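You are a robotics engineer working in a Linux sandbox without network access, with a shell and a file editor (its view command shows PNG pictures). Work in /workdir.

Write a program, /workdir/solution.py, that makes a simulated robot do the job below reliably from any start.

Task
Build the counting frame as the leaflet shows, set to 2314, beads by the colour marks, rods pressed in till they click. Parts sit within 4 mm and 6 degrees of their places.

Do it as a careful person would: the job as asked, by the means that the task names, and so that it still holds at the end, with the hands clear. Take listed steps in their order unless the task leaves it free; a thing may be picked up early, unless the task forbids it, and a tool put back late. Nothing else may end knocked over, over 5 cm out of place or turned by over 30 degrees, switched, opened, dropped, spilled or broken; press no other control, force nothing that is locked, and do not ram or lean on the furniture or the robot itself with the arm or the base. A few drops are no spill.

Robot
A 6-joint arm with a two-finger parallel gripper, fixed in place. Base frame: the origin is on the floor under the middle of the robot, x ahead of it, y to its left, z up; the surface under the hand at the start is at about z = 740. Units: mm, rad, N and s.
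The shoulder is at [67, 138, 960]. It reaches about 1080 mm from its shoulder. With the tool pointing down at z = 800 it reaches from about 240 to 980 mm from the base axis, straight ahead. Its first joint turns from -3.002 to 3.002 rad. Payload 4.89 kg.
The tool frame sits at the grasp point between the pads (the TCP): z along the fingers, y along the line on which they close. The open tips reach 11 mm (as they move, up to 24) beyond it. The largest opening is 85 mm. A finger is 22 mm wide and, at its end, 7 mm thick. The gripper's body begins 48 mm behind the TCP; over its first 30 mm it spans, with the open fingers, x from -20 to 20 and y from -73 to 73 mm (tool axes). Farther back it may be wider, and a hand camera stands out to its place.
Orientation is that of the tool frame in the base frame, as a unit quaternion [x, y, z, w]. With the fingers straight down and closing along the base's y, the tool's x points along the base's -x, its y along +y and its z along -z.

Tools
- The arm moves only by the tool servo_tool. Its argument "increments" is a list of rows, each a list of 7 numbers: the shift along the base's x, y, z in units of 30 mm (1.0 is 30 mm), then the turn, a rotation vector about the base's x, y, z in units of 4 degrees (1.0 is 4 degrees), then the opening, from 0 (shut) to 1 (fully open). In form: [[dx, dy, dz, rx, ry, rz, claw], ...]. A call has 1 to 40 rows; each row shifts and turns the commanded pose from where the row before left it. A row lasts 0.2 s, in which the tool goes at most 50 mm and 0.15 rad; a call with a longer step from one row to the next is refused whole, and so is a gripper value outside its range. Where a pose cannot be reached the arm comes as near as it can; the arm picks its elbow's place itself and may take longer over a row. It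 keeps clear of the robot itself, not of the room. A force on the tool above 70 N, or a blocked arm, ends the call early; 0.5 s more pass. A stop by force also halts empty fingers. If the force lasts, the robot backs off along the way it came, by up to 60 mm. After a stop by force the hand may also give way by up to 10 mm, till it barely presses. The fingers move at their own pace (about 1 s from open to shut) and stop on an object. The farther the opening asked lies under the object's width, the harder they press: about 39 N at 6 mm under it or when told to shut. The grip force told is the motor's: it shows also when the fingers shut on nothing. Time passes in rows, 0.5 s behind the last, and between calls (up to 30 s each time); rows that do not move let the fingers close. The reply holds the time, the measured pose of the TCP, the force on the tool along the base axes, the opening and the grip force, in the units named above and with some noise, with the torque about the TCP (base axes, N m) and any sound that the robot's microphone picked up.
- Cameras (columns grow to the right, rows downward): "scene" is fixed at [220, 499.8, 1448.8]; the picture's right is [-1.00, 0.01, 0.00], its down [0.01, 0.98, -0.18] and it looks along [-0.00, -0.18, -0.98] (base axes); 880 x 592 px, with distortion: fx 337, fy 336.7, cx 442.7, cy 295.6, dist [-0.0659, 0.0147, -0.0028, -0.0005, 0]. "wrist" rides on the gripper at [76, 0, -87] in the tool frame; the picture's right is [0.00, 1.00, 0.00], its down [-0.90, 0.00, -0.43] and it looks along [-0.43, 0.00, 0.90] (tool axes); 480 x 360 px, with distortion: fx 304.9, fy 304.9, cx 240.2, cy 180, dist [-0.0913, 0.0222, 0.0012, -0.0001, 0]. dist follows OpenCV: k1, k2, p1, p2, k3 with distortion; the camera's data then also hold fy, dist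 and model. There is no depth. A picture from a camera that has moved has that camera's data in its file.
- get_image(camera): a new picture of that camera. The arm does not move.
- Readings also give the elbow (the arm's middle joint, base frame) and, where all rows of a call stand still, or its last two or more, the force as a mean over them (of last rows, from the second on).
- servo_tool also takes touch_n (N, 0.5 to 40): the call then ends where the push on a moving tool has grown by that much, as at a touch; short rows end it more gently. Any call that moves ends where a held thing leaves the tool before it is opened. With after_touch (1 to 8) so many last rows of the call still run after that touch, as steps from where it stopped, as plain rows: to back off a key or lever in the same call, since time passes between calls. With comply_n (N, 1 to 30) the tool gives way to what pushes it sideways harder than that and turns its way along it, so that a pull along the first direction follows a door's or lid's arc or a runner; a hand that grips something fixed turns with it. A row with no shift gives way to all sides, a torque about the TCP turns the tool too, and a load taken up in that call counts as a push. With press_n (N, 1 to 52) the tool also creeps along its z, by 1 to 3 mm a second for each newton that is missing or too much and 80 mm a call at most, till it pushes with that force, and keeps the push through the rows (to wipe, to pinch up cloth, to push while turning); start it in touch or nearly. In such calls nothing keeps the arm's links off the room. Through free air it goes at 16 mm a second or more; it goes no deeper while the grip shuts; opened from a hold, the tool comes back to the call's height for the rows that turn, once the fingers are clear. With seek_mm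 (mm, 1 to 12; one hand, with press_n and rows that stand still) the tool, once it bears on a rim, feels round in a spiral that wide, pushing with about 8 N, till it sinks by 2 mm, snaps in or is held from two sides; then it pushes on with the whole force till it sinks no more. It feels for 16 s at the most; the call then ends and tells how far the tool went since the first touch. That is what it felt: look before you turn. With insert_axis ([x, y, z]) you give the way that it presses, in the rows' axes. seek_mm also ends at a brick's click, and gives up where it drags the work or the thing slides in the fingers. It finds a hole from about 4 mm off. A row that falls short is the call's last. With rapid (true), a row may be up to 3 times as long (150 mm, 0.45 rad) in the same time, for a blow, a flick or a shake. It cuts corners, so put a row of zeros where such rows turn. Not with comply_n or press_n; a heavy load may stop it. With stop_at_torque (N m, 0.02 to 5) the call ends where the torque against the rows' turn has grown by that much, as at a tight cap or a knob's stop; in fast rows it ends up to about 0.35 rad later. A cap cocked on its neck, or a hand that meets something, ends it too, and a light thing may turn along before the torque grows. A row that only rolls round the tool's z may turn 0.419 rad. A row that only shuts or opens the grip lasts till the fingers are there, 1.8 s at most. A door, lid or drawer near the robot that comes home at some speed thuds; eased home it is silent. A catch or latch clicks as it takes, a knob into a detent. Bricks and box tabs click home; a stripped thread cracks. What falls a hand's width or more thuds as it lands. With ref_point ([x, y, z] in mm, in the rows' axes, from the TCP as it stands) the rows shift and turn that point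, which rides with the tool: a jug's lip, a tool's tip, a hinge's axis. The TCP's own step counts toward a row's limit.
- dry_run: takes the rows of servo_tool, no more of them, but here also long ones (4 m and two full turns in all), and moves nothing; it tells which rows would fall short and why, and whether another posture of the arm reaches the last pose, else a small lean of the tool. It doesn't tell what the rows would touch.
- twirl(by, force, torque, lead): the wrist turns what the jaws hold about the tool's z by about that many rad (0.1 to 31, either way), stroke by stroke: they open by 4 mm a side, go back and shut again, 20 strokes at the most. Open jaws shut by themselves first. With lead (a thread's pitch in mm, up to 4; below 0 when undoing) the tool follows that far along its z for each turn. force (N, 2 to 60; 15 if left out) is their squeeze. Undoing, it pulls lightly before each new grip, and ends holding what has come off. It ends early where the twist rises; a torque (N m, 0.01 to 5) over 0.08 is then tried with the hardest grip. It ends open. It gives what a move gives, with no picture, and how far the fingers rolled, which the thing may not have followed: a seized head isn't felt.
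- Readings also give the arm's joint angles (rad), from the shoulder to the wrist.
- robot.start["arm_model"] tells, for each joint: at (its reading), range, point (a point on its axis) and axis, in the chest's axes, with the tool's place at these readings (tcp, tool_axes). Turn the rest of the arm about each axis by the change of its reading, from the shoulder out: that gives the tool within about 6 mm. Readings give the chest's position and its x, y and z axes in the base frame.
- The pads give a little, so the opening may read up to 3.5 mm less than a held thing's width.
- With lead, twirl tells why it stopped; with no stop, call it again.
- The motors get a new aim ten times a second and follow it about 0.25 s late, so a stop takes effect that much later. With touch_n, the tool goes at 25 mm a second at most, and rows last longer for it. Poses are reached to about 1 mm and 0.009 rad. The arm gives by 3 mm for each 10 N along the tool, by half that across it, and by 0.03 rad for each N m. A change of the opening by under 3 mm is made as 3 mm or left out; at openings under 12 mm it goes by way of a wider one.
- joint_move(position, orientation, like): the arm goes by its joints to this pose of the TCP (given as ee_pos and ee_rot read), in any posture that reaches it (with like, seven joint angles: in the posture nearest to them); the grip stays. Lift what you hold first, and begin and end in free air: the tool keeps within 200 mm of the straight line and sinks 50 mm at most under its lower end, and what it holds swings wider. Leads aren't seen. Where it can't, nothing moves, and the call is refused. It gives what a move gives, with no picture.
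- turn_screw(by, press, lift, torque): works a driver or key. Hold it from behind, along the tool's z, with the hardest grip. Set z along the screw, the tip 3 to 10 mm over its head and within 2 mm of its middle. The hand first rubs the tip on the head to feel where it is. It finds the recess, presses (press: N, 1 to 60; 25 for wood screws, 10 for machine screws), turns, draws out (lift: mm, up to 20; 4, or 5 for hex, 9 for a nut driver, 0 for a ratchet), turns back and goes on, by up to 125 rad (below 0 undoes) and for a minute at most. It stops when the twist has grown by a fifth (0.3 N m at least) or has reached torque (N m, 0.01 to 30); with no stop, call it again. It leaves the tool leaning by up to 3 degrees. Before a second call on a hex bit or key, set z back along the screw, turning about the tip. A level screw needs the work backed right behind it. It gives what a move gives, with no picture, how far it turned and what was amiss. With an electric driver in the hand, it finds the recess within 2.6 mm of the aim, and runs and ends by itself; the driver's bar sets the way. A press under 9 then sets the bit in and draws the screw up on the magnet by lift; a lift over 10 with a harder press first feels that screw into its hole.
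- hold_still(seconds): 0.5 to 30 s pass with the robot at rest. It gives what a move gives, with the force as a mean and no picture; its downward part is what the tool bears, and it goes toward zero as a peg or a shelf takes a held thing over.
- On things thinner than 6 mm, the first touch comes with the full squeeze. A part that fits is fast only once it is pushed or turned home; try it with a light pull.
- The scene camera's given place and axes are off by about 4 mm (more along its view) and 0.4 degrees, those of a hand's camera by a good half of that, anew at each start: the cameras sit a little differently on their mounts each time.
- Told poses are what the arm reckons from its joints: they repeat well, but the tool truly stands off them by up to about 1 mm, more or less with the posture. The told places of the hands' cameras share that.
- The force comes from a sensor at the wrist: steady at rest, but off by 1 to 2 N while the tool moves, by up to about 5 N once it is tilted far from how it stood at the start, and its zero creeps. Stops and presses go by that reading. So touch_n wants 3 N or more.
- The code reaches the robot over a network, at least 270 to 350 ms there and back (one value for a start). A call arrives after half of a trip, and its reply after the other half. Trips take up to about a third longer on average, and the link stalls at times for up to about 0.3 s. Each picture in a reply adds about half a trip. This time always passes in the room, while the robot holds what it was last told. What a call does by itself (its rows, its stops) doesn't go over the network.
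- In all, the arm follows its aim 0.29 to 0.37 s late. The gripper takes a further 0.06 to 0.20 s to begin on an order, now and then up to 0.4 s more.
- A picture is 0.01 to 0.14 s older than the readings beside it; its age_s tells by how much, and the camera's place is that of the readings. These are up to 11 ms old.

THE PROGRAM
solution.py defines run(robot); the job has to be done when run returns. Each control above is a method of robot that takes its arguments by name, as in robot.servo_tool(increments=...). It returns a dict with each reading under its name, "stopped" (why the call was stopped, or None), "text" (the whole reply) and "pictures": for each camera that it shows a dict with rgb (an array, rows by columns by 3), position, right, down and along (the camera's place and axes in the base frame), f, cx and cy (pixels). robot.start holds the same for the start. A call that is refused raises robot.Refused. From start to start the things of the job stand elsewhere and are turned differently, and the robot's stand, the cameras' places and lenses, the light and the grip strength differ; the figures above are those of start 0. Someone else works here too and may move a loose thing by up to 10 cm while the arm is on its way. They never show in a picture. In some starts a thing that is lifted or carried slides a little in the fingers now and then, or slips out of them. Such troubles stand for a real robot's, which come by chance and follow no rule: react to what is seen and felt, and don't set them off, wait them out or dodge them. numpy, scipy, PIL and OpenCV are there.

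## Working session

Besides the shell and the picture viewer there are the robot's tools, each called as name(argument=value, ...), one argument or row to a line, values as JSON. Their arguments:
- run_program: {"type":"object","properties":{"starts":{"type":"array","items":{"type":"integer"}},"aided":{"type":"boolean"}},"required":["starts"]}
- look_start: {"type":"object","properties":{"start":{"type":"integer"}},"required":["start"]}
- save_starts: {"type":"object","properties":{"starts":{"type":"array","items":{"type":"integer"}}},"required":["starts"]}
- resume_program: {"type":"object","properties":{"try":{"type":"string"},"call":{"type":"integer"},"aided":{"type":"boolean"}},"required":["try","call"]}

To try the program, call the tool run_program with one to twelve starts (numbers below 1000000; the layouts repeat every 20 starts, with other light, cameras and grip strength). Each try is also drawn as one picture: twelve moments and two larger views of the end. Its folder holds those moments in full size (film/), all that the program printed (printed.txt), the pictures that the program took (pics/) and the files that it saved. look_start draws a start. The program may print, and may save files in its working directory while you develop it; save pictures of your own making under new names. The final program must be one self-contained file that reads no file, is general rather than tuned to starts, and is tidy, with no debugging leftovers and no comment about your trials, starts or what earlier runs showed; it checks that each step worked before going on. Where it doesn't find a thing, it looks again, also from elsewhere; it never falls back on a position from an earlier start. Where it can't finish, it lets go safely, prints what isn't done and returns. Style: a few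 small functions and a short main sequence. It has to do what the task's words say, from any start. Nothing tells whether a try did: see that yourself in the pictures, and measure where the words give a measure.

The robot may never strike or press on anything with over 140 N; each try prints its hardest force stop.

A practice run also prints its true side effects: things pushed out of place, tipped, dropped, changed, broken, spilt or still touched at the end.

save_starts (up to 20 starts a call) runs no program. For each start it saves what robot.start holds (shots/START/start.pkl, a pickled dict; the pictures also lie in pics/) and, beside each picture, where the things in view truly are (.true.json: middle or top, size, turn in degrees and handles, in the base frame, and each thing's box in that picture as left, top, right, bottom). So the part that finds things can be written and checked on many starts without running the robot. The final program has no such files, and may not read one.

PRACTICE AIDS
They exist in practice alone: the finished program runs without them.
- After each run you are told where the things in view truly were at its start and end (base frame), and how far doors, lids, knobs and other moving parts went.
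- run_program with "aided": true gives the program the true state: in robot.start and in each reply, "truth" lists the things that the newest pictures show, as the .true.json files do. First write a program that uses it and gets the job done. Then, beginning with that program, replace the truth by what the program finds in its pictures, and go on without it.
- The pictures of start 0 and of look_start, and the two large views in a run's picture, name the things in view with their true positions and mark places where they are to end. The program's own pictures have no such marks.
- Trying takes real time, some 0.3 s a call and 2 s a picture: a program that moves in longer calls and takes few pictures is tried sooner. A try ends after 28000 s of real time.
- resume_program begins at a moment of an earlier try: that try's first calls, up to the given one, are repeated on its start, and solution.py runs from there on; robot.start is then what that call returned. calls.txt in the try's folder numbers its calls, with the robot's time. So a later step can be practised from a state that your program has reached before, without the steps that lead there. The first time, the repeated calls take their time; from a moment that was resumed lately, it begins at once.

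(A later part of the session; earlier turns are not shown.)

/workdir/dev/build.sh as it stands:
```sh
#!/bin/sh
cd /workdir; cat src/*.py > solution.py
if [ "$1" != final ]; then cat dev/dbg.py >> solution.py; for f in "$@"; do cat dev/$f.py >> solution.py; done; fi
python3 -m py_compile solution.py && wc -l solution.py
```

run_program(
  starts=[146,160,162,164,168,173],
  aided=true,
)

```text
start 146: the program ran to its end; ended at 450 s after 237 calls; force stops 0; side effects: none; picture: runs/043_start146/film.png
truly, at the start (base frame, mm): counting bead middle [735.0, 389.0, 757.0], turned -45.0 degrees; counting bead middle [254.0, 573.0, 757.0], turned -45.0 degrees; counting bead middle [793.0, 269.0, 755.0], turned -45.0 degrees; counting bead middle [311.0, 655.0, 757.0], turned -42.0 degrees; counting bead middle [590.0, 251.0, 757.0], turned -45.0 degrees; counting bead middle [895.0, 293.0, 749.0], turned 98.0 degrees; counting bead middle [366.0, 567.0, 757.0], turned -45.0 degrees; counting bead middle [672.0, 159.0, 757.0], turned -38.0 degrees; counting bead middle [317.0, 508.0, 757.0], turned -45.0 degrees; counting bead middle [665.0, 318.0, 757.0], turned -45.0 degrees; top bar middle [460.0, 389.0, 757.0], turned -42.0 degrees; wooden rod middle [380.0, 686.0, 821.0], turned -135.0 degrees; wooden rod middle [417.0, 723.0, 821.0], turned -135.0 degrees; wooden rod middle [417.0, 649.0, 821.0], turned -135.0 degrees; wooden rod middle [454.0, 686.0, 821.0], turned -135.0 degrees; rod holder middle [417.0, 686.0, 763.0], turned -45.0 degrees
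truly, at the end (base frame, mm): counting bead middle [735.0, 389.0, 757.0], turned -45.0 degrees; counting bead middle [254.0, 573.0, 757.0], turned -45.0 degrees; counting bead middle [794.0, 269.0, 755.0], turned -45.0 degrees; counting bead middle [311.0, 656.0, 757.0], turned -43.0 degrees; counting bead middle [590.0, 251.0, 757.0], turned -45.0 degrees; counting bead middle [895.0, 293.0, 749.0], turned 98.0 degrees; counting bead middle [366.0, 567.0, 757.0], turned -45.0 degrees; counting bead middle [672.0, 159.0, 757.0], turned -38.0 degrees; counting bead middle [317.0, 508.0, 757.0], turned -45.0 degrees; counting bead middle [665.0, 318.0, 757.0], turned -45.0 degrees; top bar middle [460.0, 389.0, 757.0], turned -42.0 degrees; wooden rod middle [489.0, 550.0, 825.0], turned -63.0 degrees; wooden rod middle [533.0, 506.0, 825.0], turned -165.0 degrees; wooden rod middle [577.0, 463.0, 825.0], turned -135.0 degrees; wooden rod middle [621.0, 419.0, 825.0], turned -125.0 degrees; counting frame base middle [555.0, 484.0, 764.0], turned -45.0 degrees
truly, parts that move: room door lever turns from 0 (shut) to 40 (open) degrees: -0 at the start, -0 to -0 on the way, -0 at the end
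Stopped: rods only. Not done: red bead 1, red bead 2, yellow bead 1, yellow bead 2, yellow bead 3, green bead 1, blue bead 1, blue bead 2, blue bead 3, blue bead 4, the top bar.
calls 237 t 450.3 events DROP rod@30 set_rodred@60:rod is not in its hole DROP rod@70 set_rodred@97:rod is not in its hole DROP rod@131 set_rodyellow@158:rod is not in its hole

start 160: the program ran to its end; ended at 363 s after 196 calls; force stops 0; side effects: none; picture: runs/043_start160/film.png
truly, at the start (base frame, mm): counting bead middle [629.0, 424.0, 757.0], turned -45.0 degrees; counting bead middle [133.0, 628.0, 757.0], turned -36.0 degrees; counting bead middle [702.0, 224.0, 749.0], turned 92.0 degrees; counting bead middle [212.0, 665.0, 757.0], turned -45.0 degrees; counting bead middle [484.0, 286.0, 757.0], turned -45.0 degrees; counting bead middle [776.0, 301.0, 749.0], turned 80.0 degrees; counting bead middle [260.0, 603.0, 757.0], turned -45.0 degrees; counting bead middle [593.0, 225.0, 757.0], turned -153.0 degrees; counting bead middle [211.0, 543.0, 757.0], turned -45.0 degrees; counting bead middle [559.0, 354.0, 757.0], turned -45.0 degrees; top bar middle [353.0, 424.0, 757.0], turned -42.0 degrees; wooden rod middle [274.0, 721.0, 821.0], turned -135.0 degrees; wooden rod middle [311.0, 758.0, 821.0], turned -135.0 degrees; wooden rod middle [311.0, 685.0, 821.0], turned -135.0 degrees; wooden rod middle [348.0, 721.0, 821.0], turned -135.0 degrees; craft board middle [421.0, 492.0, 744.0], turned -45.0 degrees
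truly, at the end (base frame, mm): counting bead middle [629.0, 424.0, 757.0], turned -45.0 degrees; counting bead middle [133.0, 628.0, 757.0], turned -36.0 degrees; counting bead middle [702.0, 224.0, 749.0], turned 92.0 degrees; counting bead middle [212.0, 665.0, 757.0], turned -45.0 degrees; counting bead middle [484.0, 286.0, 757.0], turned -45.0 degrees; counting bead middle [776.0, 301.0, 749.0], turned 80.0 degrees; counting bead middle [260.0, 603.0, 757.0], turned -45.0 degrees; counting bead middle [593.0, 225.0, 757.0], turned -153.0 degrees; counting bead middle [211.0, 543.0, 757.0], turned -45.0 degrees; counting bead middle [559.0, 354.0, 757.0], turned -45.0 degrees; top bar middle [354.0, 424.0, 757.0], turned -42.0 degrees; wooden rod middle [427.0, 542.0, 825.0], turned -135.0 degrees; wooden rod middle [515.0, 454.0, 825.0], turned -135.0 degrees; wooden rod middle [383.0, 585.0, 825.0], turned -123.0 degrees; wooden rod middle [471.0, 498.0, 825.0], turned -135.0 degrees; counting frame base middle [449.0, 520.0, 764.0], turned -45.0 degrees
Stopped: rods only. Not done: red bead 1, red bead 2, yellow bead 1, yellow bead 2, yellow bead 3, green bead 1, blue bead 1, blue bead 2, blue bead 3, blue bead 4, the top bar.
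calls 196 t 363.2 events DROP rod@34 thud@57 DROP rod@57 rescueLyingRod@58:part slipped out of the  thud@74 DROP rod@74 rescueLyingRod@75:part slipped out of the  set_rodred@96:rod is not in its hole

start 162: the program ran to its end; ended at 670 s after 334 calls; force stops 0; side effects: none; picture: runs/043_start162/film.png
truly, at the start (base frame, mm): counting bead middle [771.0, 495.0, 757.0], turned -45.0 degrees; counting bead middle [290.0, 679.0, 757.0], turned -45.0 degrees; counting bead middle [822.0, 299.0, 749.0], turned -36.0 degrees; counting bead middle [341.0, 745.0, 757.0], turned -131.0 degrees; counting bead middle [626.0, 357.0, 757.0], turned -45.0 degrees; counting bead middle [916.0, 353.0, 749.0], turned 40.0 degrees; counting bead middle [402.0, 673.0, 757.0], turned -45.0 degrees; counting bead middle [755.0, 235.0, 749.0], turned 111.0 degrees; counting bead middle [352.0, 614.0, 757.0], turned -45.0 degrees; counting bead middle [700.0, 424.0, 757.0], turned -45.0 degrees; top bar middle [495.0, 495.0, 757.0], turned -42.0 degrees; wooden rod middle [416.0, 792.0, 821.0], turned -135.0 degrees; wooden rod middle [453.0, 829.0, 821.0], turned -135.0 degrees; wooden rod middle [453.0, 755.0, 821.0], turned -135.0 degrees; wooden rod middle [489.0, 792.0, 821.0], turned -135.0 degrees
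truly, at the end (base frame, mm): counting bead middle [771.0, 495.0, 757.0], turned -45.0 degrees; counting bead middle [290.0, 679.0, 757.0], turned -45.0 degrees; counting bead middle [822.0, 299.0, 749.0], turned -36.0 degrees; counting bead middle [341.0, 745.0, 757.0], turned -131.0 degrees; counting bead middle [626.0, 357.0, 757.0], turned -45.0 degrees; counting bead middle [916.0, 353.0, 749.0], turned 40.0 degrees; counting bead middle [402.0, 673.0, 757.0], turned -45.0 degrees; counting bead middle [755.0, 235.0, 749.0], turned 111.0 degrees; counting bead middle [352.0, 614.0, 757.0], turned -45.0 degrees; counting bead middle [700.0, 424.0, 757.0], turned -45.0 degrees; top bar middle [495.0, 495.0, 757.0], turned -42.0 degrees; wooden rod middle [612.0, 569.0, 825.0], turned -135.0 degrees; wooden rod middle [656.0, 525.0, 825.0], turned 131.0 degrees; wooden rod middle [569.0, 612.0, 825.0], turned 176.0 degrees; wooden rod middle [525.0, 656.0, 825.0], turned -135.0 degrees; counting frame base middle [591.0, 590.0, 764.0], turned -45.0 degrees
truly, parts that move: room door lever turns from 0 (shut) to 40 (open) degrees: -0 at the start, -0 to -0 on the way, -0 at the end
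Stopped: rods only. Not done: red bead 1, red bead 2, yellow bead 1, yellow bead 2, yellow bead 3, green bead 1, blue bead 1, blue bead 2, blue bead 3, blue bead 4, the top bar.
calls 334 t 669.3 events DROP rod@30 set_rodred@60:rod is not in its hole DROP rod@69 set_rodred@99:rod is not in its hole DROP rod@132 set_rodyellow@162:rod is not in its hole set_rodyellow@205:rod is not in its hole set_rodblue@301:rod is not in its hole

start 164: the program ran to its end; ended at 330 s after 172 calls; force stops 0; side effects: none; picture: runs/043_start164/film.png
truly, at the start (base frame, mm): counting bead middle [735.0, 389.0, 757.0], turned -45.0 degrees; counting bead middle [255.0, 573.0, 757.0], turned -45.0 degrees; counting bead middle [763.0, 254.0, 757.0], turned -49.0 degrees; counting bead middle [318.0, 629.0, 757.0], turned -45.0 degrees; counting bead middle [590.0, 251.0, 757.0], turned -45.0 degrees; counting bead middle [898.0, 306.0, 749.0], turned -37.0 degrees; counting bead middle [366.0, 567.0, 757.0], turned -45.0 degrees; counting bead middle [691.0, 139.0, 749.0], turned 171.0 degrees; counting bead middle [317.0, 508.0, 757.0], turned -45.0 degrees; counting bead middle [665.0, 318.0, 757.0], turned -45.0 degrees; top bar middle [460.0, 389.0, 757.0], turned -42.0 degrees; wooden rod middle [380.0, 686.0, 821.0], turned -135.0 degrees; wooden rod middle [417.0, 723.0, 821.0], turned -135.0 degrees; wooden rod middle [417.0, 649.0, 821.0], turned -135.0 degrees; wooden rod middle [454.0, 686.0, 821.0], turned -135.0 degrees; yellow t-shirt middle [200.0, 780.0, 792.0], its own corners (two of the hem, then the upper outer ends) [[260.0, 876.0, 795.0], [311.0, 821.0, 789.0], [267.0, 753.0, 791.0], [177.0, 846.0, 792.0]], the middle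 of its top edge [277.0, 861.0, 791.0], 27% lying open
truly, at the end (base frame, mm): counting bead middle [735.0, 389.0, 757.0], turned -45.0 degrees; counting bead middle [255.0, 573.0, 757.0], turned -45.0 degrees; counting bead middle [763.0, 254.0, 757.0], turned -49.0 degrees; counting bead middle [313.0, 633.0, 757.0], turned -48.0 degrees; counting bead middle [590.0, 251.0, 757.0], turned -45.0 degrees; counting bead middle [898.0, 306.0, 749.0], turned -37.0 degrees; counting bead middle [367.0, 566.0, 757.0], turned -44.0 degrees; counting bead middle [691.0, 139.0, 749.0], turned 171.0 degrees; counting bead middle [317.0, 508.0, 757.0], turned -45.0 degrees; counting bead middle [665.0, 318.0, 757.0], turned -45.0 degrees; top bar middle [460.0, 389.0, 757.0], turned -42.0 degrees; wooden rod middle [533.0, 506.0, 825.0], turned -135.0 degrees; wooden rod middle [621.0, 419.0, 825.0], turned -134.0 degrees; wooden rod middle [489.0, 550.0, 825.0], turned -135.0 degrees; wooden rod middle [577.0, 462.0, 825.0], turned 99.0 degrees; counting frame base middle [555.0, 484.0, 764.0], turned -45.0 degrees
Stopped: rods only. Not done: red bead 1, red bead 2, yellow bead 1, yellow bead 2, yellow bead 3, green bead 1, blue bead 1, blue bead 2, blue bead 3, blue bead 4, the top bar.
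calls 172 t 329.6 events DROP rod@80 thud@100 DROP rod@100 rescueLyingRod@101:part slipped out of the  set_rodgreen@124:rod is not in its hole

start 168: the program ran to its end; ended at 691 s after 332 calls; force stops 0; side effects: none; picture: runs/043_start168/film.png
truly, at the start (base frame, mm): counting bead middle [771.0, 424.0, 757.0], turned -45.0 degrees; counting bead middle [277.0, 631.0, 757.0], turned 95.0 degrees; counting bead middle [874.0, 234.0, 749.0], turned 141.0 degrees; counting bead middle [354.0, 665.0, 757.0], turned -45.0 degrees; counting bead middle [626.0, 286.0, 757.0], turned -45.0 degrees; counting bead middle [832.0, 377.0, 757.0], turned -45.0 degrees; counting bead middle [402.0, 602.0, 757.0], turned -45.0 degrees; counting bead middle [745.0, 232.0, 757.0], turned 80.0 degrees; counting bead middle [352.0, 543.0, 757.0], turned -45.0 degrees; counting bead middle [700.0, 354.0, 757.0], turned -45.0 degrees; top bar middle [495.0, 424.0, 757.0], turned -42.0 degrees; wooden rod middle [416.0, 721.0, 821.0], turned -135.0 degrees; wooden rod middle [453.0, 758.0, 821.0], turned -135.0 degrees; wooden rod middle [453.0, 684.0, 821.0], turned -135.0 degrees; wooden rod middle [489.0, 721.0, 821.0], turned -135.0 degrees
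truly, at the end (base frame, mm): counting bead middle [771.0, 424.0, 757.0], turned -45.0 degrees; counting bead middle [277.0, 631.0, 757.0], turned 95.0 degrees; counting bead middle [353.0, 664.0, 757.0], turned -45.0 degrees; counting bead middle [626.0, 286.0, 757.0], turned -45.0 degrees; counting bead middle [832.0, 377.0, 757.0], turned -45.0 degrees; counting bead middle [402.0, 602.0, 757.0], turned -45.0 degrees; counting bead middle [745.0, 232.0, 757.0], turned 80.0 degrees; counting bead middle [352.0, 543.0, 757.0], turned -45.0 degrees; counting bead middle [700.0, 354.0, 757.0], turned -45.0 degrees; top bar middle [495.0, 424.0, 757.0], turned -42.0 degrees; wooden rod middle [525.0, 585.0, 825.0], turned -103.0 degrees; wooden rod middle [612.0, 498.0, 825.0], turned -118.0 degrees; wooden rod middle [656.0, 454.0, 825.0], turned -135.0 degrees; wooden rod middle [569.0, 542.0, 825.0], turned -135.0 degrees; counting frame base middle [590.0, 520.0, 764.0], turned -45.0 degrees; craft board middle [562.0, 491.0, 744.0], turned -45.0 degrees
truly, parts that move: room door lever turns from 0 (shut) to 40 (open) degrees: -0 at the start, -0 to -0 on the way, -0 at the end
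Stopped: rods only. Not done: red bead 1, red bead 2, yellow bead 1, yellow bead 2, yellow bead 3, green bead 1, blue bead 1, blue bead 2, blue bead 3, blue bead 4, the top bar.
calls 332 t 690.6 events DROP rod@30 set_rodred@58:rod is not in its hole DROP rod@69 set_rodred@96:rod is not in its hole DROP rod@156 rescueLyingRod@174:fingers missed the part rescueLyingRod@187:fingers missed the part rescueLyingRod@200:fingers missed the part rescueLyingRod@213:part lay too close to an rescueLyingRod@226:fingers missed the part rescueLyingRod@239:fingers missed the part rescueLyingRod@252:part lay too close to an set_rodgreen@274:rod is not in its hole

start 173: the program ran to its end; ended at 492 s after 247 calls; force stops 0; side effects: none; picture: runs/043_start173/film.png
truly, at the start (base frame, mm): counting bead middle [877.0, 389.0, 757.0], turned -45.0 degrees; counting bead middle [379.0, 581.0, 757.0], turned 97.0 degrees; counting bead middle [898.0, 272.0, 757.0], turned -33.0 degrees; counting bead middle [459.0, 629.0, 757.0], turned -45.0 degrees; counting bead middle [732.0, 251.0, 757.0], turned -45.0 degrees; counting bead middle [967.0, 214.0, 749.0], turned 97.0 degrees; counting bead middle [508.0, 567.0, 757.0], turned -45.0 degrees; counting bead middle [839.0, 184.0, 757.0], turned -50.0 degrees; counting bead middle [458.0, 508.0, 757.0], turned -45.0 degrees; counting bead middle [806.0, 318.0, 757.0], turned -45.0 degrees; top bar middle [601.0, 389.0, 757.0], turned -42.0 degrees; wooden rod middle [522.0, 686.0, 821.0], turned -135.0 degrees; wooden rod middle [558.0, 723.0, 821.0], turned -135.0 degrees; wooden rod middle [558.0, 649.0, 821.0], turned -135.0 degrees; wooden rod middle [595.0, 686.0, 821.0], turned -135.0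 degrees; yellow t-shirt middle [341.0, 780.0, 792.0], its own corners (two of the hem, then the upper outer ends) [[401.0, 876.0, 795.0], [453.0, 821.0, 789.0], [408.0, 753.0, 791.0], [318.0, 846.0, 792.0]], the middle of its top edge [419.0, 861.0, 791.0], 27% lying open
truly, at the end (base frame, mm): counting bead middle [877.0, 389.0, 757.0], turned -45.0 degrees; counting bead middle [374.0, 579.0, 757.0], turned 93.0 degrees; counting bead middle [898.0, 272.0, 757.0], turned -33.0 degrees; counting bead middle [459.0, 629.0, 757.0], turned -45.0 degrees; counting bead middle [732.0, 251.0, 757.0], turned -45.0 degrees; counting bead middle [967.0, 214.0, 749.0], turned 97.0 degrees; counting bead middle [510.0, 566.0, 757.0], turned -45.0 degrees; counting bead middle [839.0, 184.0, 757.0], turned -50.0 degrees; counting bead middle [458.0, 508.0, 757.0], turned -45.0 degrees; counting bead middle [806.0, 318.0, 757.0], turned -45.0 degrees; top bar middle [601.0, 389.0, 757.0], turned -42.0 degrees; wooden rod middle [675.0, 506.0, 825.0], turned -135.0 degrees; wooden rod middle [718.0, 463.0, 825.0], turned 29.0 degrees; wooden rod middle [631.0, 550.0, 825.0], turned -135.0 degrees; wooden rod middle [762.0, 419.0, 825.0], turned -135.0 degrees; counting frame base middle [697.0, 485.0, 764.0], turned -45.0 degrees
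Stopped: rods only. Not done: red bead 1, red bead 2, yellow bead 1, yellow bead 2, yellow bead 3, green bead 1, blue bead 1, blue bead 2, blue bead 3, blue bead 4, the top bar.
calls 247 t 491.8 events DROP rod@91 set_rodgreen@119:rod is not in its hole thud@129 DROP rod@129 thud@152 SLIP@152 rescueLyingRod@152:part slipped out of the  DROP rod@166 rescueLyingRod@167:part slipped out of the  set_rodgreen@188:rod is not in its hole
```

```bash
cd /workdir && dev/build.sh final && awk 'length>110' solution.py; grep -n "open(\|pickle\|truth\|_log" solution.py; cp solution.py dev/solution_v4_final.py; diff dev/solution_v3_final.py solution.py | grep '^>' | cut -c3- | head -90; python3 - <<'E'
import ast,re
s=open('/workdir/solution.py').read(); t=ast.parse(s)
names=[n.name for n in ast.walk(t) if isinstance(n,(ast.FunctionDef,ast.ClassDef))]+[x.id for n in t.body if isinstance(n,ast.Assign) for x in ast.walk(n.targets[0]) if isinstance(x,ast.Name)]
print('unused:',[n for n in set(names) if len(re.findall(r'\b'+n+r'\b',s))<2])
E
```

```text
1245 solution.py
ATTEMPTS = 12
def around_stick(work, kind, stick, view):
    """A fallen stick's pose on what it lies on, and the obstacles around it."""
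    flat = placed(stick, (*stick[:2, 3], level_under(work.frame, stick)))
    outline = transform(stick, box((-1, 1), (-1, 1), (0,)) * (kind.length / 2, kind.width / 2 + 7, 0))
    obstacles = work.obstacles(view.without(outline), map(STANDING_ROD.room, work.loose(view, STANDING_ROD)))
    return flat, obstacles[obstacles[:, 2] > flat[2, 3] + 4]


def take_stick(work, kind, stick, obstacles):
              for part in (stick, stick @ pose(turn=UP * 180))
              for x, y, _ in box(range(-52, 53, 4), (-4, 0, 4), (0,))]
    part, tool = choose_grasp(work, grasps, opening, obstacles)
def stroke(kind, stick, length, aside, lean):
    """Where shut fingers, set and leaning to one side, begin and end to push a stick along its x."""
    tips = (stick @ pose((x - kind.length / 2, aside, 7), UP * 90) for x in (-40, length))
    return [backed(tip @ hand(pitch=-lean * np.sign(aside)), tip_depth(0)) for tip in tips]


def push(arm, start, end, sink=0):
    """Make a stroke with shut fingers, lower by up to sink if the surface lies lower."""
    spare = arm.feel(raised(start, -sink)) - sink
    if spare < 3:
        start, end = (raised(at, min(spare + 2, 0)) for at in (start, end))
        arm.move(start)
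def push_past_base(work, kind, stick):
    """Push a stick that lies along the base, or on it, out past its end."""
    x, y, z = work.place_of(stick)
    length = (150 if kind is BAR else 46) - (x - kind.length / 2)
    push(work.arm, *stroke(kind, work.at(x, y, z, -90), length, 4 * np.sign(y), 25))


def push_free(work, kind, stick, obstacles):
    """Push a stick along its length out of a tight place, the way that has the most room."""
    ways = []
    for part, aside in itertools.product((stick, stick @ pose(turn=UP * 180)), (-7, 7)):
        start, end = stroke(kind, part, 120, aside, 10)
        ahead = stroke(kind, part, 90 + kind.length, aside, 10)[1]
        ways.append((end, start, crowding(end, 0, obstacles) + crowding(ahead, 0, obstacles)))
    end, start = choose_grasp(work, ways, 0, obstacles)
    work.failed.append(start)
    push(work.arm, start, end, BOARD_HEIGHT + 5)


def make_room(work, kind, stick, obstacles):
    """Get a stick that the fingers missed away from what is beside it; tells whether anything was done."""
    if abs(x) < 100 and 25 < abs(y) < 75 and abs(stick[:3, 0] @ work.frame[:3, 0]) > 0.95:
        push_past_base(work, kind, stick)
    elif any(np.all(abs((inverse(bar) @ stick)[:2, 3]) < (170, 35)) for bar in bars):
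    elif len(work.failed) % 3 == 0:
        push_free(work, kind, stick, obstacles)
    else:
        return False
    return True
            stick, obstacles = around_stick(work, kind, sticks[0], view)
            if work.failed and make_room(work, kind, stick, obstacles):
            take_stick(work, kind, stick, obstacles)
    arm.clicked = False
        if arm.feel(tool, 3) < short or arm.feel(tool, 1.5, force) < short or arm.clicked:
        push_past_base(work, BAR, work.at(0, MARK_Y, 0))
unused: []
```

run_program(
  starts=[320,322,324,326,328,331,333,335,337,339],
)

```text
start 320: the program ran to its end; ended at 677 s after 368 calls; force stops 0; side effects: none; picture: runs/044_start320/film.png
truly, at the start (base frame, mm): counting bead middle [629.0, 424.0, 757.0], turned -45.0 degrees; counting bead middle [133.0, 628.0, 757.0], turned -36.0 degrees; counting bead middle [702.0, 224.0, 749.0], turned 92.0 degrees; counting bead middle [212.0, 665.0, 757.0], turned -45.0 degrees; counting bead middle [484.0, 286.0, 757.0], turned -45.0 degrees; counting bead middle [776.0, 301.0, 749.0], turned 80.0 degrees; counting bead middle [260.0, 603.0, 757.0], turned -45.0 degrees; counting bead middle [593.0, 225.0, 757.0], turned -153.0 degrees; counting bead middle [211.0, 543.0, 757.0], turned -45.0 degrees; counting bead middle [559.0, 354.0, 757.0], turned -45.0 degrees; top bar middle [353.0, 424.0, 757.0], turned -42.0 degrees; wooden rod middle [274.0, 721.0, 821.0], turned -135.0 degrees; wooden rod middle [311.0, 758.0, 821.0], turned -135.0 degrees; wooden rod middle [311.0, 685.0, 821.0], turned -135.0 degrees; wooden rod middle [348.0, 721.0, 821.0], turned -135.0 degrees; yellow t-shirt middle [94.0, 816.0, 792.0], its own corners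 (two of the hem, then the upper outer ends) [[154.0, 912.0, 795.0], [205.0, 856.0, 789.0], [161.0, 788.0, 791.0], [71.0, 882.0, 792.0]], the middle of its top edge [171.0, 896.0, 791.0], 27% lying open
truly, at the end (base frame, mm): counting bead middle [383.0, 586.0, 807.0], turned -135.0 degrees; counting bead middle [383.0, 586.0, 789.0], turned -121.0 degrees; counting bead middle [427.0, 541.0, 825.0], turned -10.0 degrees; counting bead middle [428.0, 542.0, 807.0], turned -139.0 degrees; counting bead middle [428.0, 541.0, 789.0], turned -136.0 degrees; counting bead middle [471.0, 498.0, 789.0], turned 171.0 degrees; counting bead middle [515.0, 454.0, 825.0], turned 44.0 degrees; counting bead middle [515.0, 453.0, 807.0], turned -52.0 degrees; counting bead middle [516.0, 454.0, 789.0], turned 48.0 degrees; counting bead middle [515.0, 454.0, 843.0], turned 27.0 degrees; top bar middle [449.0, 519.0, 888.0], turned -45.0 degrees; wooden rod middle [427.0, 542.0, 825.0], turned -135.0 degrees; wooden rod middle [515.0, 454.0, 825.0], turned -135.0 degrees; wooden rod middle [383.0, 585.0, 825.0], turned -135.0 degrees; wooden rod middle [471.0, 498.0, 825.0], turned -135.0 degrees; counting frame base middle [449.0, 520.0, 764.0], turned -45.0 degrees

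start 322: the program ran to its end; ended at 677 s after 357 calls; force stops 0; side effects: none; picture: runs/044_start322/film.png
truly, at the start (base frame, mm): counting bead middle [771.0, 495.0, 757.0], turned -45.0 degrees; counting bead middle [290.0, 679.0, 757.0], turned -45.0 degrees; counting bead middle [822.0, 299.0, 749.0], turned -36.0 degrees; counting bead middle [341.0, 745.0, 757.0], turned -131.0 degrees; counting bead middle [626.0, 357.0, 757.0], turned -45.0 degrees; counting bead middle [916.0, 353.0, 749.0], turned 40.0 degrees; counting bead middle [402.0, 673.0, 757.0], turned -45.0 degrees; counting bead middle [755.0, 235.0, 749.0], turned 111.0 degrees; counting bead middle [352.0, 614.0, 757.0], turned -45.0 degrees; counting bead middle [700.0, 424.0, 757.0], turned -45.0 degrees; top bar middle [495.0, 495.0, 757.0], turned -42.0 degrees; wooden rod middle [416.0, 792.0, 821.0], turned -135.0 degrees; wooden rod middle [453.0, 829.0, 821.0], turned -135.0 degrees; wooden rod middle [453.0, 755.0, 821.0], turned -135.0 degrees; wooden rod middle [489.0, 792.0, 821.0], turned -135.0 degrees
truly, at the end (base frame, mm): counting bead middle [524.0, 656.0, 807.0], turned -134.0 degrees; counting bead middle [524.0, 656.0, 789.0], turned -134.0 degrees; counting bead middle [569.0, 612.0, 825.0], turned -123.0 degrees; counting bead middle [569.0, 612.0, 807.0], turned 130.0 degrees; counting bead middle [568.0, 612.0, 789.0], turned -135.0 degrees; counting bead middle [612.0, 568.0, 789.0], turned 138.0 degrees; counting bead middle [656.0, 525.0, 807.0], turned 46.0 degrees; counting bead middle [656.0, 525.0, 825.0], turned -155.0 degrees; counting bead middle [656.0, 525.0, 789.0], turned 45.0 degrees; counting bead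 middle [656.0, 525.0, 843.0], turned 63.0 degrees; top bar middle [591.0, 591.0, 888.0], turned -45.0 degrees; wooden rod middle [569.0, 612.0, 825.0], turned -135.0 degrees; wooden rod middle [656.0, 525.0, 825.0], turned -135.0 degrees; wooden rod middle [525.0, 656.0, 825.0], turned -135.0 degrees; wooden rod middle [612.0, 569.0, 825.0], turned -135.0 degrees; counting frame base middle [590.0, 590.0, 764.0], turned -45.0 degrees
truly, parts that move: room door lever turns from 0 (shut) to 40 (open) degrees: -0 at the start, -0 to -0 on the way, -0 at the end

start 324: the program ran to its end; ended at 904 s after 458 calls; force stops 0; side effects: none; picture: runs/044_start324/film.png
truly, at the start (base frame, mm): counting bead middle [735.0, 389.0, 757.0], turned -45.0 degrees; counting bead middle [255.0, 573.0, 757.0], turned -45.0 degrees; counting bead middle [763.0, 254.0, 757.0], turned -49.0 degrees; counting bead middle [318.0, 629.0, 757.0], turned -45.0 degrees; counting bead middle [590.0, 251.0, 757.0], turned -45.0 degrees; counting bead middle [898.0, 306.0, 749.0], turned -37.0 degrees; counting bead middle [366.0, 567.0, 757.0], turned -45.0 degrees; counting bead middle [691.0, 139.0, 749.0], turned 171.0 degrees; counting bead middle [317.0, 508.0, 757.0], turned -45.0 degrees; counting bead middle [665.0, 318.0, 757.0], turned -45.0 degrees; top bar middle [460.0, 389.0, 757.0], turned -42.0 degrees; wooden rod middle [380.0, 686.0, 821.0], turned -135.0 degrees; wooden rod middle [417.0, 723.0, 821.0], turned -135.0 degrees; wooden rod middle [417.0, 649.0, 821.0], turned -135.0 degrees; wooden rod middle [454.0, 686.0, 821.0], turned -135.0 degrees; yellow t-shirt middle [200.0, 780.0, 792.0], its own corners (two of the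 hem, then the upper outer ends) [[260.0, 876.0, 795.0], [311.0, 821.0, 789.0], [267.0, 753.0, 791.0], [177.0, 846.0, 792.0]], the middle of its top edge [277.0, 861.0, 791.0], 27% lying open
truly, at the end (base frame, mm): counting bead middle [489.0, 550.0, 807.0], turned -131.0 degrees; counting bead middle [490.0, 550.0, 789.0], turned -131.0 degrees; counting bead middle [534.0, 506.0, 825.0], turned -140.0 degrees; counting bead middle [534.0, 506.0, 807.0], turned -148.0 degrees; counting bead middle [534.0, 507.0, 789.0], turned -158.0 degrees; counting bead middle [577.0, 462.0, 789.0], turned 59.0 degrees; counting bead middle [621.0, 419.0, 807.0], turned 57.0 degrees; counting bead middle [621.0, 418.0, 825.0], turned -51.0 degrees; counting bead middle [621.0, 419.0, 789.0], turned 46.0 degrees; counting bead middle [621.0, 418.0, 843.0], turned 28.0 degrees; top bar middle [555.0, 484.0, 888.0], turned -45.0 degrees; wooden rod middle [621.0, 419.0, 825.0], turned -135.0 degrees; wooden rod middle [577.0, 462.0, 825.0], turned -135.0 degrees; wooden rod middle [489.0, 550.0, 825.0], turned -135.0 degrees; wooden rod middle [533.0, 506.0, 825.0], turned -135.0 degrees; counting frame base middle [555.0, 484.0, 764.0], turned -45.0 degrees
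truly, parts that move: room door lever turns from 0 (shut) to 40 (open) degrees: -0 at the start, -0 to -0 on the way, -0 at the end

start 326: the program ran to its end; ended at 796 s after 410 calls; force stops 0; side effects: none; picture: runs/044_start326/film.png
truly, at the start (base frame, mm): counting bead middle [735.0, 389.0, 757.0], turned -45.0 degrees; counting bead middle [255.0, 573.0, 757.0], turned -45.0 degrees; counting bead middle [794.0, 269.0, 755.0], turned -45.0 degrees; counting bead middle [311.0, 655.0, 757.0], turned -42.0 degrees; counting bead middle [590.0, 251.0, 757.0], turned -45.0 degrees; counting bead middle [895.0, 293.0, 749.0], turned 98.0 degrees; counting bead middle [366.0, 567.0, 757.0], turned -45.0 degrees; counting bead middle [672.0, 158.0, 757.0], turned -38.0 degrees; counting bead middle [317.0, 508.0, 757.0], turned -45.0 degrees; counting bead middle [665.0, 318.0, 757.0], turned -45.0 degrees; top bar middle [460.0, 389.0, 757.0], turned -42.0 degrees; wooden rod middle [380.0, 686.0, 821.0], turned -135.0 degrees; wooden rod middle [417.0, 723.0, 821.0], turned -135.0 degrees; wooden rod middle [417.0, 649.0, 821.0], turned -135.0 degrees; wooden rod middle [454.0, 686.0, 821.0], turned -135.0 degrees
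truly, at the end (base frame, mm): counting bead middle [488.0, 550.0, 807.0], turned -135.0 degrees; counting bead middle [490.0, 551.0, 789.0], turned -135.0 degrees; counting bead middle [533.0, 506.0, 825.0], turned -152.0 degrees; counting bead middle [533.0, 506.0, 807.0], turned -131.0 degrees; counting bead middle [534.0, 507.0, 789.0], turned -130.0 degrees; counting bead middle [577.0, 463.0, 789.0], turned -172.0 degrees; counting bead middle [621.0, 419.0, 807.0], turned 45.0 degrees; counting bead middle [620.0, 418.0, 825.0], turned 55.0 degrees; counting bead middle [620.0, 419.0, 789.0], turned 90.0 degrees; counting bead middle [620.0, 419.0, 843.0], turned 42.0 degrees; top bar middle [555.0, 485.0, 888.0], turned -45.0 degrees; wooden rod middle [621.0, 419.0, 825.0], turned -135.0 degrees; wooden rod middle [489.0, 550.0, 825.0], turned -136.0 degrees; wooden rod middle [577.0, 463.0, 825.0], turned -135.0 degrees; counting frame base middle [555.0, 484.0, 764.0], turned -45.0 degrees; craft board middle [527.0, 456.0, 744.0], turned -45.0 degrees

start 328: the program ran to its end; ended at 681 s after 357 calls; force stops 0; side effects: none; picture: runs/044_start328/film.png
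truly, at the start (base frame, mm): counting bead middle [771.0, 424.0, 757.0], turned -45.0 degrees; counting bead middle [277.0, 631.0, 757.0], turned 95.0 degrees; counting bead middle [874.0, 234.0, 749.0], turned 141.0 degrees; counting bead middle [354.0, 665.0, 757.0], turned -45.0 degrees; counting bead middle [626.0, 286.0, 757.0], turned -45.0 degrees; counting bead middle [832.0, 377.0, 757.0], turned -45.0 degrees; counting bead middle [402.0, 602.0, 757.0], turned -45.0 degrees; counting bead middle [745.0, 232.0, 757.0], turned 80.0 degrees; counting bead middle [352.0, 543.0, 757.0], turned -45.0 degrees; counting bead middle [700.0, 354.0, 757.0], turned -45.0 degrees; top bar middle [495.0, 424.0, 757.0], turned -42.0 degrees; wooden rod middle [416.0, 721.0, 821.0], turned -135.0 degrees; wooden rod middle [453.0, 758.0, 821.0], turned -135.0 degrees; wooden rod middle [453.0, 684.0, 821.0], turned -135.0 degrees; wooden rod middle [489.0, 721.0, 821.0], turned -135.0 degrees
truly, at the end (base frame, mm): counting bead middle [525.0, 585.0, 807.0], turned -137.0 degrees; counting bead middle [525.0, 585.0, 789.0], turned 0.0 degrees; counting bead middle [569.0, 542.0, 825.0], turned 54.0 degrees; counting bead middle [569.0, 541.0, 807.0], turned -134.0 degrees; counting bead middle [569.0, 541.0, 789.0], turned -135.0 degrees; counting bead middle [612.0, 498.0, 789.0], turned 46.0 degrees; counting bead middle [656.0, 454.0, 807.0], turned 45.0 degrees; counting bead middle [656.0, 455.0, 825.0], turned 171.0 degrees; counting bead middle [656.0, 454.0, 789.0], turned 45.0 degrees; counting bead middle [657.0, 454.0, 843.0], turned 27.0 degrees; top bar middle [591.0, 520.0, 888.0], turned -45.0 degrees; wooden rod middle [569.0, 542.0, 825.0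], turned -135.0 degrees; wooden rod middle [656.0, 454.0, 825.0], turned -135.0 degrees; wooden rod middle [525.0, 586.0, 825.0], turned -135.0 degrees; wooden rod middle [612.0, 498.0, 825.0], turned -135.0 degrees; counting frame base middle [591.0, 520.0, 764.0], turned -45.0 degrees
truly, parts that move: room door lever turns from 0 (shut) to 40 (open) degrees: -0 at the start, -0 to -0 on the way, -0 at the end

start 331: the program ran to its end; ended at 677 s after 359 calls; force stops 0; side effects: none; picture: runs/044_start331/film.png
truly, at the start (base frame, mm): counting bead middle [665.0, 389.0, 757.0], turned -45.0 degrees; counting bead middle [184.0, 573.0, 757.0], turned -45.0 degrees; counting bead middle [756.0, 195.0, 749.0], turned -71.0 degrees; counting bead middle [247.0, 629.0, 757.0], turned -45.0 degrees; counting bead middle [520.0, 251.0, 757.0], turned -45.0 degrees; counting bead middle [804.0, 251.0, 749.0], turned -173.0 degrees; counting bead middle [295.0, 567.0, 757.0], turned -45.0 degrees; counting bead middle [590.0, 209.0, 757.0], turned -45.0 degrees; counting bead middle [246.0, 508.0, 757.0], turned -45.0 degrees; counting bead middle [594.0, 318.0, 757.0], turned -45.0 degrees; top bar middle [389.0, 389.0, 757.0], turned -42.0 degrees; wooden rod middle [310.0, 686.0, 821.0], turned -135.0 degrees; wooden rod middle [346.0, 723.0, 821.0], turned -135.0 degrees; wooden rod middle [346.0, 649.0, 821.0], turned -135.0 degrees; wooden rod middle [383.0, 686.0, 821.0], turned -135.0 degrees
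truly, at the end (base frame, mm): counting bead middle [419.0, 549.0, 807.0], turned -136.0 degrees; counting bead middle [419.0, 549.0, 789.0], turned -136.0 degrees; counting bead middle [462.0, 506.0, 825.0], turned -155.0 degrees; counting bead middle [463.0, 506.0, 807.0], turned -135.0 degrees; counting bead middle [463.0, 506.0, 789.0], turned -135.0 degrees; counting bead middle [506.0, 462.0, 789.0], turned -80.0 degrees; counting bead middle [550.0, 419.0, 825.0], turned 45.0 degrees; counting bead middle [550.0, 419.0, 807.0], turned 45.0 degrees; counting bead middle [549.0, 419.0, 789.0], turned 45.0 degrees; counting bead middle [549.0, 419.0, 843.0], turned 45.0 degrees; top bar middle [484.0, 484.0, 888.0], turned -45.0 degrees; wooden rod middle [550.0, 419.0, 825.0], turned -135.0 degrees; wooden rod middle [419.0, 550.0, 825.0], turned -135.0 degrees; wooden rod middle [506.0, 463.0, 825.0], turned -135.0 degrees; counting frame base middle [484.0, 484.0, 764.0], turned -45.0 degrees; craft board middle [456.0, 456.0, 744.0], turned -45.0 degrees

start 333: the program ran to its end; ended at 678 s after 355 calls; force stops 0; side effects: none; picture: runs/044_start333/film.png
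truly, at the start (base frame, mm): counting bead middle [877.0, 389.0, 757.0], turned -45.0 degrees; counting bead middle [379.0, 581.0, 757.0], turned 97.0 degrees; counting bead middle [898.0, 272.0, 757.0], turned -33.0 degrees; counting bead middle [460.0, 629.0, 757.0], turned -45.0 degrees; counting bead middle [732.0, 251.0, 757.0], turned -45.0 degrees; counting bead middle [967.0, 214.0, 749.0], turned 97.0 degrees; counting bead middle [508.0, 567.0, 757.0], turned -45.0 degrees; counting bead middle [839.0, 184.0, 757.0], turned -50.0 degrees; counting bead middle [458.0, 508.0, 757.0], turned -45.0 degrees; counting bead middle [806.0, 318.0, 757.0], turned -45.0 degrees; top bar middle [601.0, 389.0, 757.0], turned -42.0 degrees; wooden rod middle [522.0, 686.0, 821.0], turned -135.0 degrees; wooden rod middle [559.0, 723.0, 821.0], turned -135.0 degrees; wooden rod middle [559.0, 649.0, 821.0], turned -135.0 degrees; wooden rod middle [595.0, 686.0, 821.0], turned -135.0 degrees
truly, at the end (base frame, mm): counting bead middle [632.0, 550.0, 807.0], turned -135.0 degrees; counting bead middle [630.0, 550.0, 789.0], turned 6.0 degrees; counting bead middle [675.0, 506.0, 825.0], turned -119.0 degrees; counting bead middle [674.0, 506.0, 807.0], turned -135.0 degrees; counting bead middle [674.0, 506.0, 789.0], turned -134.0 degrees; counting bead middle [719.0, 462.0, 789.0], turned -175.0 degrees; counting bead middle [763.0, 418.0, 807.0], turned 45.0 degrees; counting bead middle [762.0, 418.0, 825.0], turned 48.0 degrees; counting bead middle [763.0, 418.0, 789.0], turned 45.0 degrees; counting bead middle [763.0, 419.0, 843.0], turned 27.0 degrees; top bar middle [697.0, 484.0, 888.0], turned -45.0 degrees; wooden rod middle [675.0, 506.0, 825.0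], turned -135.0 degrees; wooden rod middle [762.0, 419.0, 825.0], turned -135.0 degrees; wooden rod middle [631.0, 550.0, 825.0], turned -135.0 degrees; wooden rod middle [719.0, 463.0, 825.0], turned -135.0 degrees; counting frame base middle [697.0, 484.0, 764.0], turned -45.0 degrees

start 335: the program ran to its end; ended at 688 s after 359 calls; force stops 0; side effects: none; picture: runs/044_start335/film.png
truly, at the start (base frame, mm): counting bead middle [700.0, 354.0, 757.0], turned -45.0 degrees; counting bead middle [185.0, 522.0, 757.0], turned 57.0 degrees; counting bead middle [727.0, 116.0, 749.0], turned -18.0 degrees; counting bead middle [283.0, 594.0, 757.0], turned -45.0 degrees; counting bead middle [555.0, 216.0, 757.0], turned -45.0 degrees; counting bead middle [759.0, 274.0, 757.0], turned -166.0 degrees; counting bead middle [331.0, 532.0, 757.0], turned -45.0 degrees; counting bead middle [611.0, 126.0, 757.0], turned 163.0 degrees; counting bead middle [281.0, 472.0, 757.0], turned -45.0 degrees; counting bead middle [629.0, 283.0, 757.0], turned -45.0 degrees; top bar middle [424.0, 354.0, 757.0], turned -42.0 degrees; wooden rod middle [345.0, 651.0, 821.0], turned -135.0 degrees; wooden rod middle [382.0, 687.0, 821.0], turned -135.0 degrees; wooden rod middle [382.0, 614.0, 821.0], turned -135.0 degrees; wooden rod middle [419.0, 651.0, 821.0], turned -135.0 degrees; yellow t-shirt middle [165.0, 745.0, 792.0], its own corners (two of the hem, then the upper outer ends) [[225.0, 841.0, 795.0], [276.0, 785.0, 789.0], [232.0, 717.0, 791.0], [142.0, 811.0, 792.0]], the middle of its top edge [242.0, 825.0, 791.0], 27% lying open
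truly, at the end (base frame, mm): counting bead middle [454.0, 514.0, 807.0], turned -119.0 degrees; counting bead middle [453.0, 515.0, 789.0], turned -40.0 degrees; counting bead middle [498.0, 470.0, 825.0], turned -114.0 degrees; counting bead middle [498.0, 470.0, 807.0], turned -134.0 degrees; counting bead middle [497.0, 471.0, 789.0], turned -136.0 degrees; counting bead middle [541.0, 428.0, 789.0], turned -75.0 degrees; counting bead middle [585.0, 383.0, 825.0], turned 45.0 degrees; counting bead middle [586.0, 384.0, 807.0], turned -115.0 degrees; counting bead middle [585.0, 383.0, 789.0], turned 45.0 degrees; counting bead middle [585.0, 383.0, 843.0], turned 62.0 degrees; top bar middle [520.0, 449.0, 888.0], turned -45.0 degrees; wooden rod middle [498.0, 471.0, 825.0], turned -135.0 degrees; wooden rod middle [586.0, 383.0, 825.0], turned -135.0 degrees; wooden rod middle [454.0, 515.0, 825.0], turned -135.0 degrees; wooden rod middle [542.0, 427.0, 825.0], turned -135.0 degrees; counting frame base middle [520.0, 449.0, 764.0], turned -45.0 degrees

start 337: the program ran to its end; ended at 754 s after 407 calls; force stops 0; side effects: none; picture: runs/044_start337/film.png
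truly, at the start (base frame, mm): counting bead middle [700.0, 283.0, 757.0], turned -45.0 degrees; counting bead middle [173.0, 447.0, 755.0], turned 51.0 degrees; counting bead middle [727.0, 127.0, 754.0], turned 106.0 degrees; counting bead middle [283.0, 523.0, 757.0], turned -45.0 degrees; counting bead middle [555.0, 145.0, 757.0], turned -45.0 degrees; counting bead middle [853.0, 219.0, 749.0], turned -173.0 degrees; counting bead middle [331.0, 461.0, 757.0], turned -45.0 degrees; counting bead middle [679.0, 79.0, 754.0], turned 47.0 degrees; counting bead middle [281.0, 402.0, 757.0], turned -45.0 degrees; counting bead middle [629.0, 212.0, 757.0], turned -45.0 degrees; top bar middle [424.0, 283.0, 757.0], turned -42.0 degrees; wooden rod middle [345.0, 580.0, 821.0], turned -135.0 degrees; wooden rod middle [382.0, 617.0, 821.0], turned -135.0 degrees; wooden rod middle [382.0, 543.0, 821.0], turned -135.0 degrees; wooden rod middle [419.0, 580.0, 821.0], turned -135.0 degrees; yellow t-shirt middle [165.0, 674.0, 792.0], its own corners (two of the hem, then the upper outer ends) [[225.0, 770.0, 795.0], [276.0, 715.0, 789.0], [232.0, 647.0, 791.0], [142.0, 740.0, 792.0]], the middle of its top edge [242.0, 754.0, 791.0], 27% lying open
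truly, at the end (base frame, mm): counting bead middle [454.0, 444.0, 807.0], turned -134.0 degrees; counting bead middle [453.0, 444.0, 789.0], turned -46.0 degrees; counting bead middle [499.0, 400.0, 825.0], turned 106.0 degrees; counting bead middle [499.0, 400.0, 807.0], turned -134.0 degrees; counting bead middle [498.0, 401.0, 789.0], turned -135.0 degrees; counting bead middle [541.0, 356.0, 789.0], turned -72.0 degrees; counting bead middle [585.0, 313.0, 807.0], turned 45.0 degrees; counting bead middle [586.0, 313.0, 843.0], turned -134.0 degrees; counting bead middle [585.0, 313.0, 789.0], turned 45.0 degrees; counting bead middle [585.0, 312.0, 825.0], turned 26.0 degrees; top bar middle [520.0, 379.0, 888.0], turned -45.0 degrees; wooden rod middle [498.0, 400.0, 825.0], turned -135.0 degrees; wooden rod middle [586.0, 313.0, 825.0], turned -135.0 degrees; wooden rod middle [454.0, 444.0, 825.0], turned -135.0 degrees; wooden rod middle [542.0, 356.0, 825.0], turned -135.0 degrees; counting frame base middle [520.0, 378.0, 764.0], turned -45.0 degrees
truly, parts that move: room door lever turns from 0 (shut) to 40 (open) degrees: -0 at the start, -0 to -0 on the way, -0 at the end

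start 339: the program ran to its end; ended at 683 s after 365 calls; force stops 0; side effects: none; picture: runs/044_start339/film.png
truly, at the start (base frame, mm): counting bead middle [771.0, 283.0, 757.0], turned -45.0 degrees; counting bead middle [255.0, 470.0, 757.0], turned 63.0 degrees; counting bead middle [799.0, 57.0, 749.0], turned 156.0 degrees; counting bead middle [349.0, 544.0, 757.0], turned -124.0 degrees; counting bead middle [626.0, 145.0, 757.0], turned -45.0 degrees; counting bead middle [903.0, 221.0, 752.0], turned -14.0 degrees; counting bead middle [402.0, 461.0, 757.0], turned -45.0 degrees; counting bead middle [697.0, 103.0, 757.0], turned -45.0 degrees; counting bead middle [352.0, 402.0, 757.0], turned -45.0 degrees; counting bead middle [700.0, 212.0, 757.0], turned -45.0 degrees; top bar middle [495.0, 283.0, 757.0], turned -42.0 degrees; wooden rod middle [416.0, 580.0, 821.0], turned -135.0 degrees; wooden rod middle [453.0, 617.0, 821.0], turned -135.0 degrees; wooden rod middle [453.0, 543.0, 821.0], turned -135.0 degrees; wooden rod middle [489.0, 580.0, 821.0], turned -135.0 degrees; craft board middle [562.0, 350.0, 744.0], turned -45.0 degrees
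truly, at the end (base frame, mm): counting bead middle [525.0, 444.0, 807.0], turned -135.0 degrees; counting bead middle [525.0, 443.0, 789.0], turned -47.0 degrees; counting bead middle [569.0, 401.0, 825.0], turned 63.0 degrees; counting bead middle [569.0, 401.0, 807.0], turned -152.0 degrees; counting bead middle [568.0, 400.0, 789.0], turned -136.0 degrees; counting bead middle [612.0, 356.0, 789.0], turned 134.0 degrees; counting bead middle [657.0, 313.0, 807.0], turned 45.0 degrees; counting bead middle [656.0, 312.0, 825.0], turned 45.0 degrees; counting bead middle [656.0, 312.0, 789.0], turned 62.0 degrees; counting bead middle [656.0, 313.0, 843.0], turned 63.0 degrees; top bar middle [590.0, 379.0, 888.0], turned -45.0 degrees; wooden rod middle [656.0, 313.0, 825.0], turned -136.0 degrees; wooden rod middle [525.0, 444.0, 825.0], turned -135.0 degrees; wooden rod middle [612.0, 356.0, 825.0], turned -135.0 degrees; counting frame base middle [590.0, 378.0, 764.0], turned -45.0 degrees; craft board middle [562.0, 350.0, 744.0], turned -45.0 degrees
```

```bash
cd /workdir && cmp solution.py dev/solution_v4_final.py && echo same && for d in runs/044_start*; do echo "== $d"; cat $d/printed.txt; wc -l $d/calls.txt; done; ls runs/044_start324; cat dev/showp.py
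```

```text
same
== runs/044_start320
368 runs/044_start320/calls.txt
== runs/044_start322
357 runs/044_start322/calls.txt
== runs/044_start324
458 runs/044_start324/calls.txt
== runs/044_start326
410 runs/044_start326/calls.txt
== runs/044_start328
357 runs/044_start328/calls.txt
== runs/044_start331
359 runs/044_start331/calls.txt
== runs/044_start333
355 runs/044_start333/calls.txt
== runs/044_start335
359 runs/044_start335/calls.txt
== runs/044_start337
407 runs/044_start337/calls.txt
== runs/044_start339
365 runs/044_start339/calls.txt
calls.txt
film
film.png
pics
printed.txt
solution.py
import sys,cv2,numpy as np,glob
ims=[]
for a in sys.argv[2:]:
    s,n=a.split(':'); fs=sorted(glob.glob(f'runs/{sys.argv[1]}_start{s}/pics/*_wrist.png')); f=[f for f in fs if int(f.split('/')[-1][:3])<=int(n)][-1]
    im=cv2.imread(f); im=(255*(im/255/max(np.percentile(im,99)/255,.3)).clip(0,1)**.8).astype(np.uint8)
    cv2.putText(im,f'{s}:{f.split("/")[-1][:3]}',(5,20),0,.6,(0,0,255),2); ims.append(im)
while len(ims)%3 and len(ims)>3: ims.append(ims[0]*0)
cv2.imwrite('dev/a.png',np.vstack([np.hstack(ims[i:i+3]) for i in range(0,len(ims),3)]))
```

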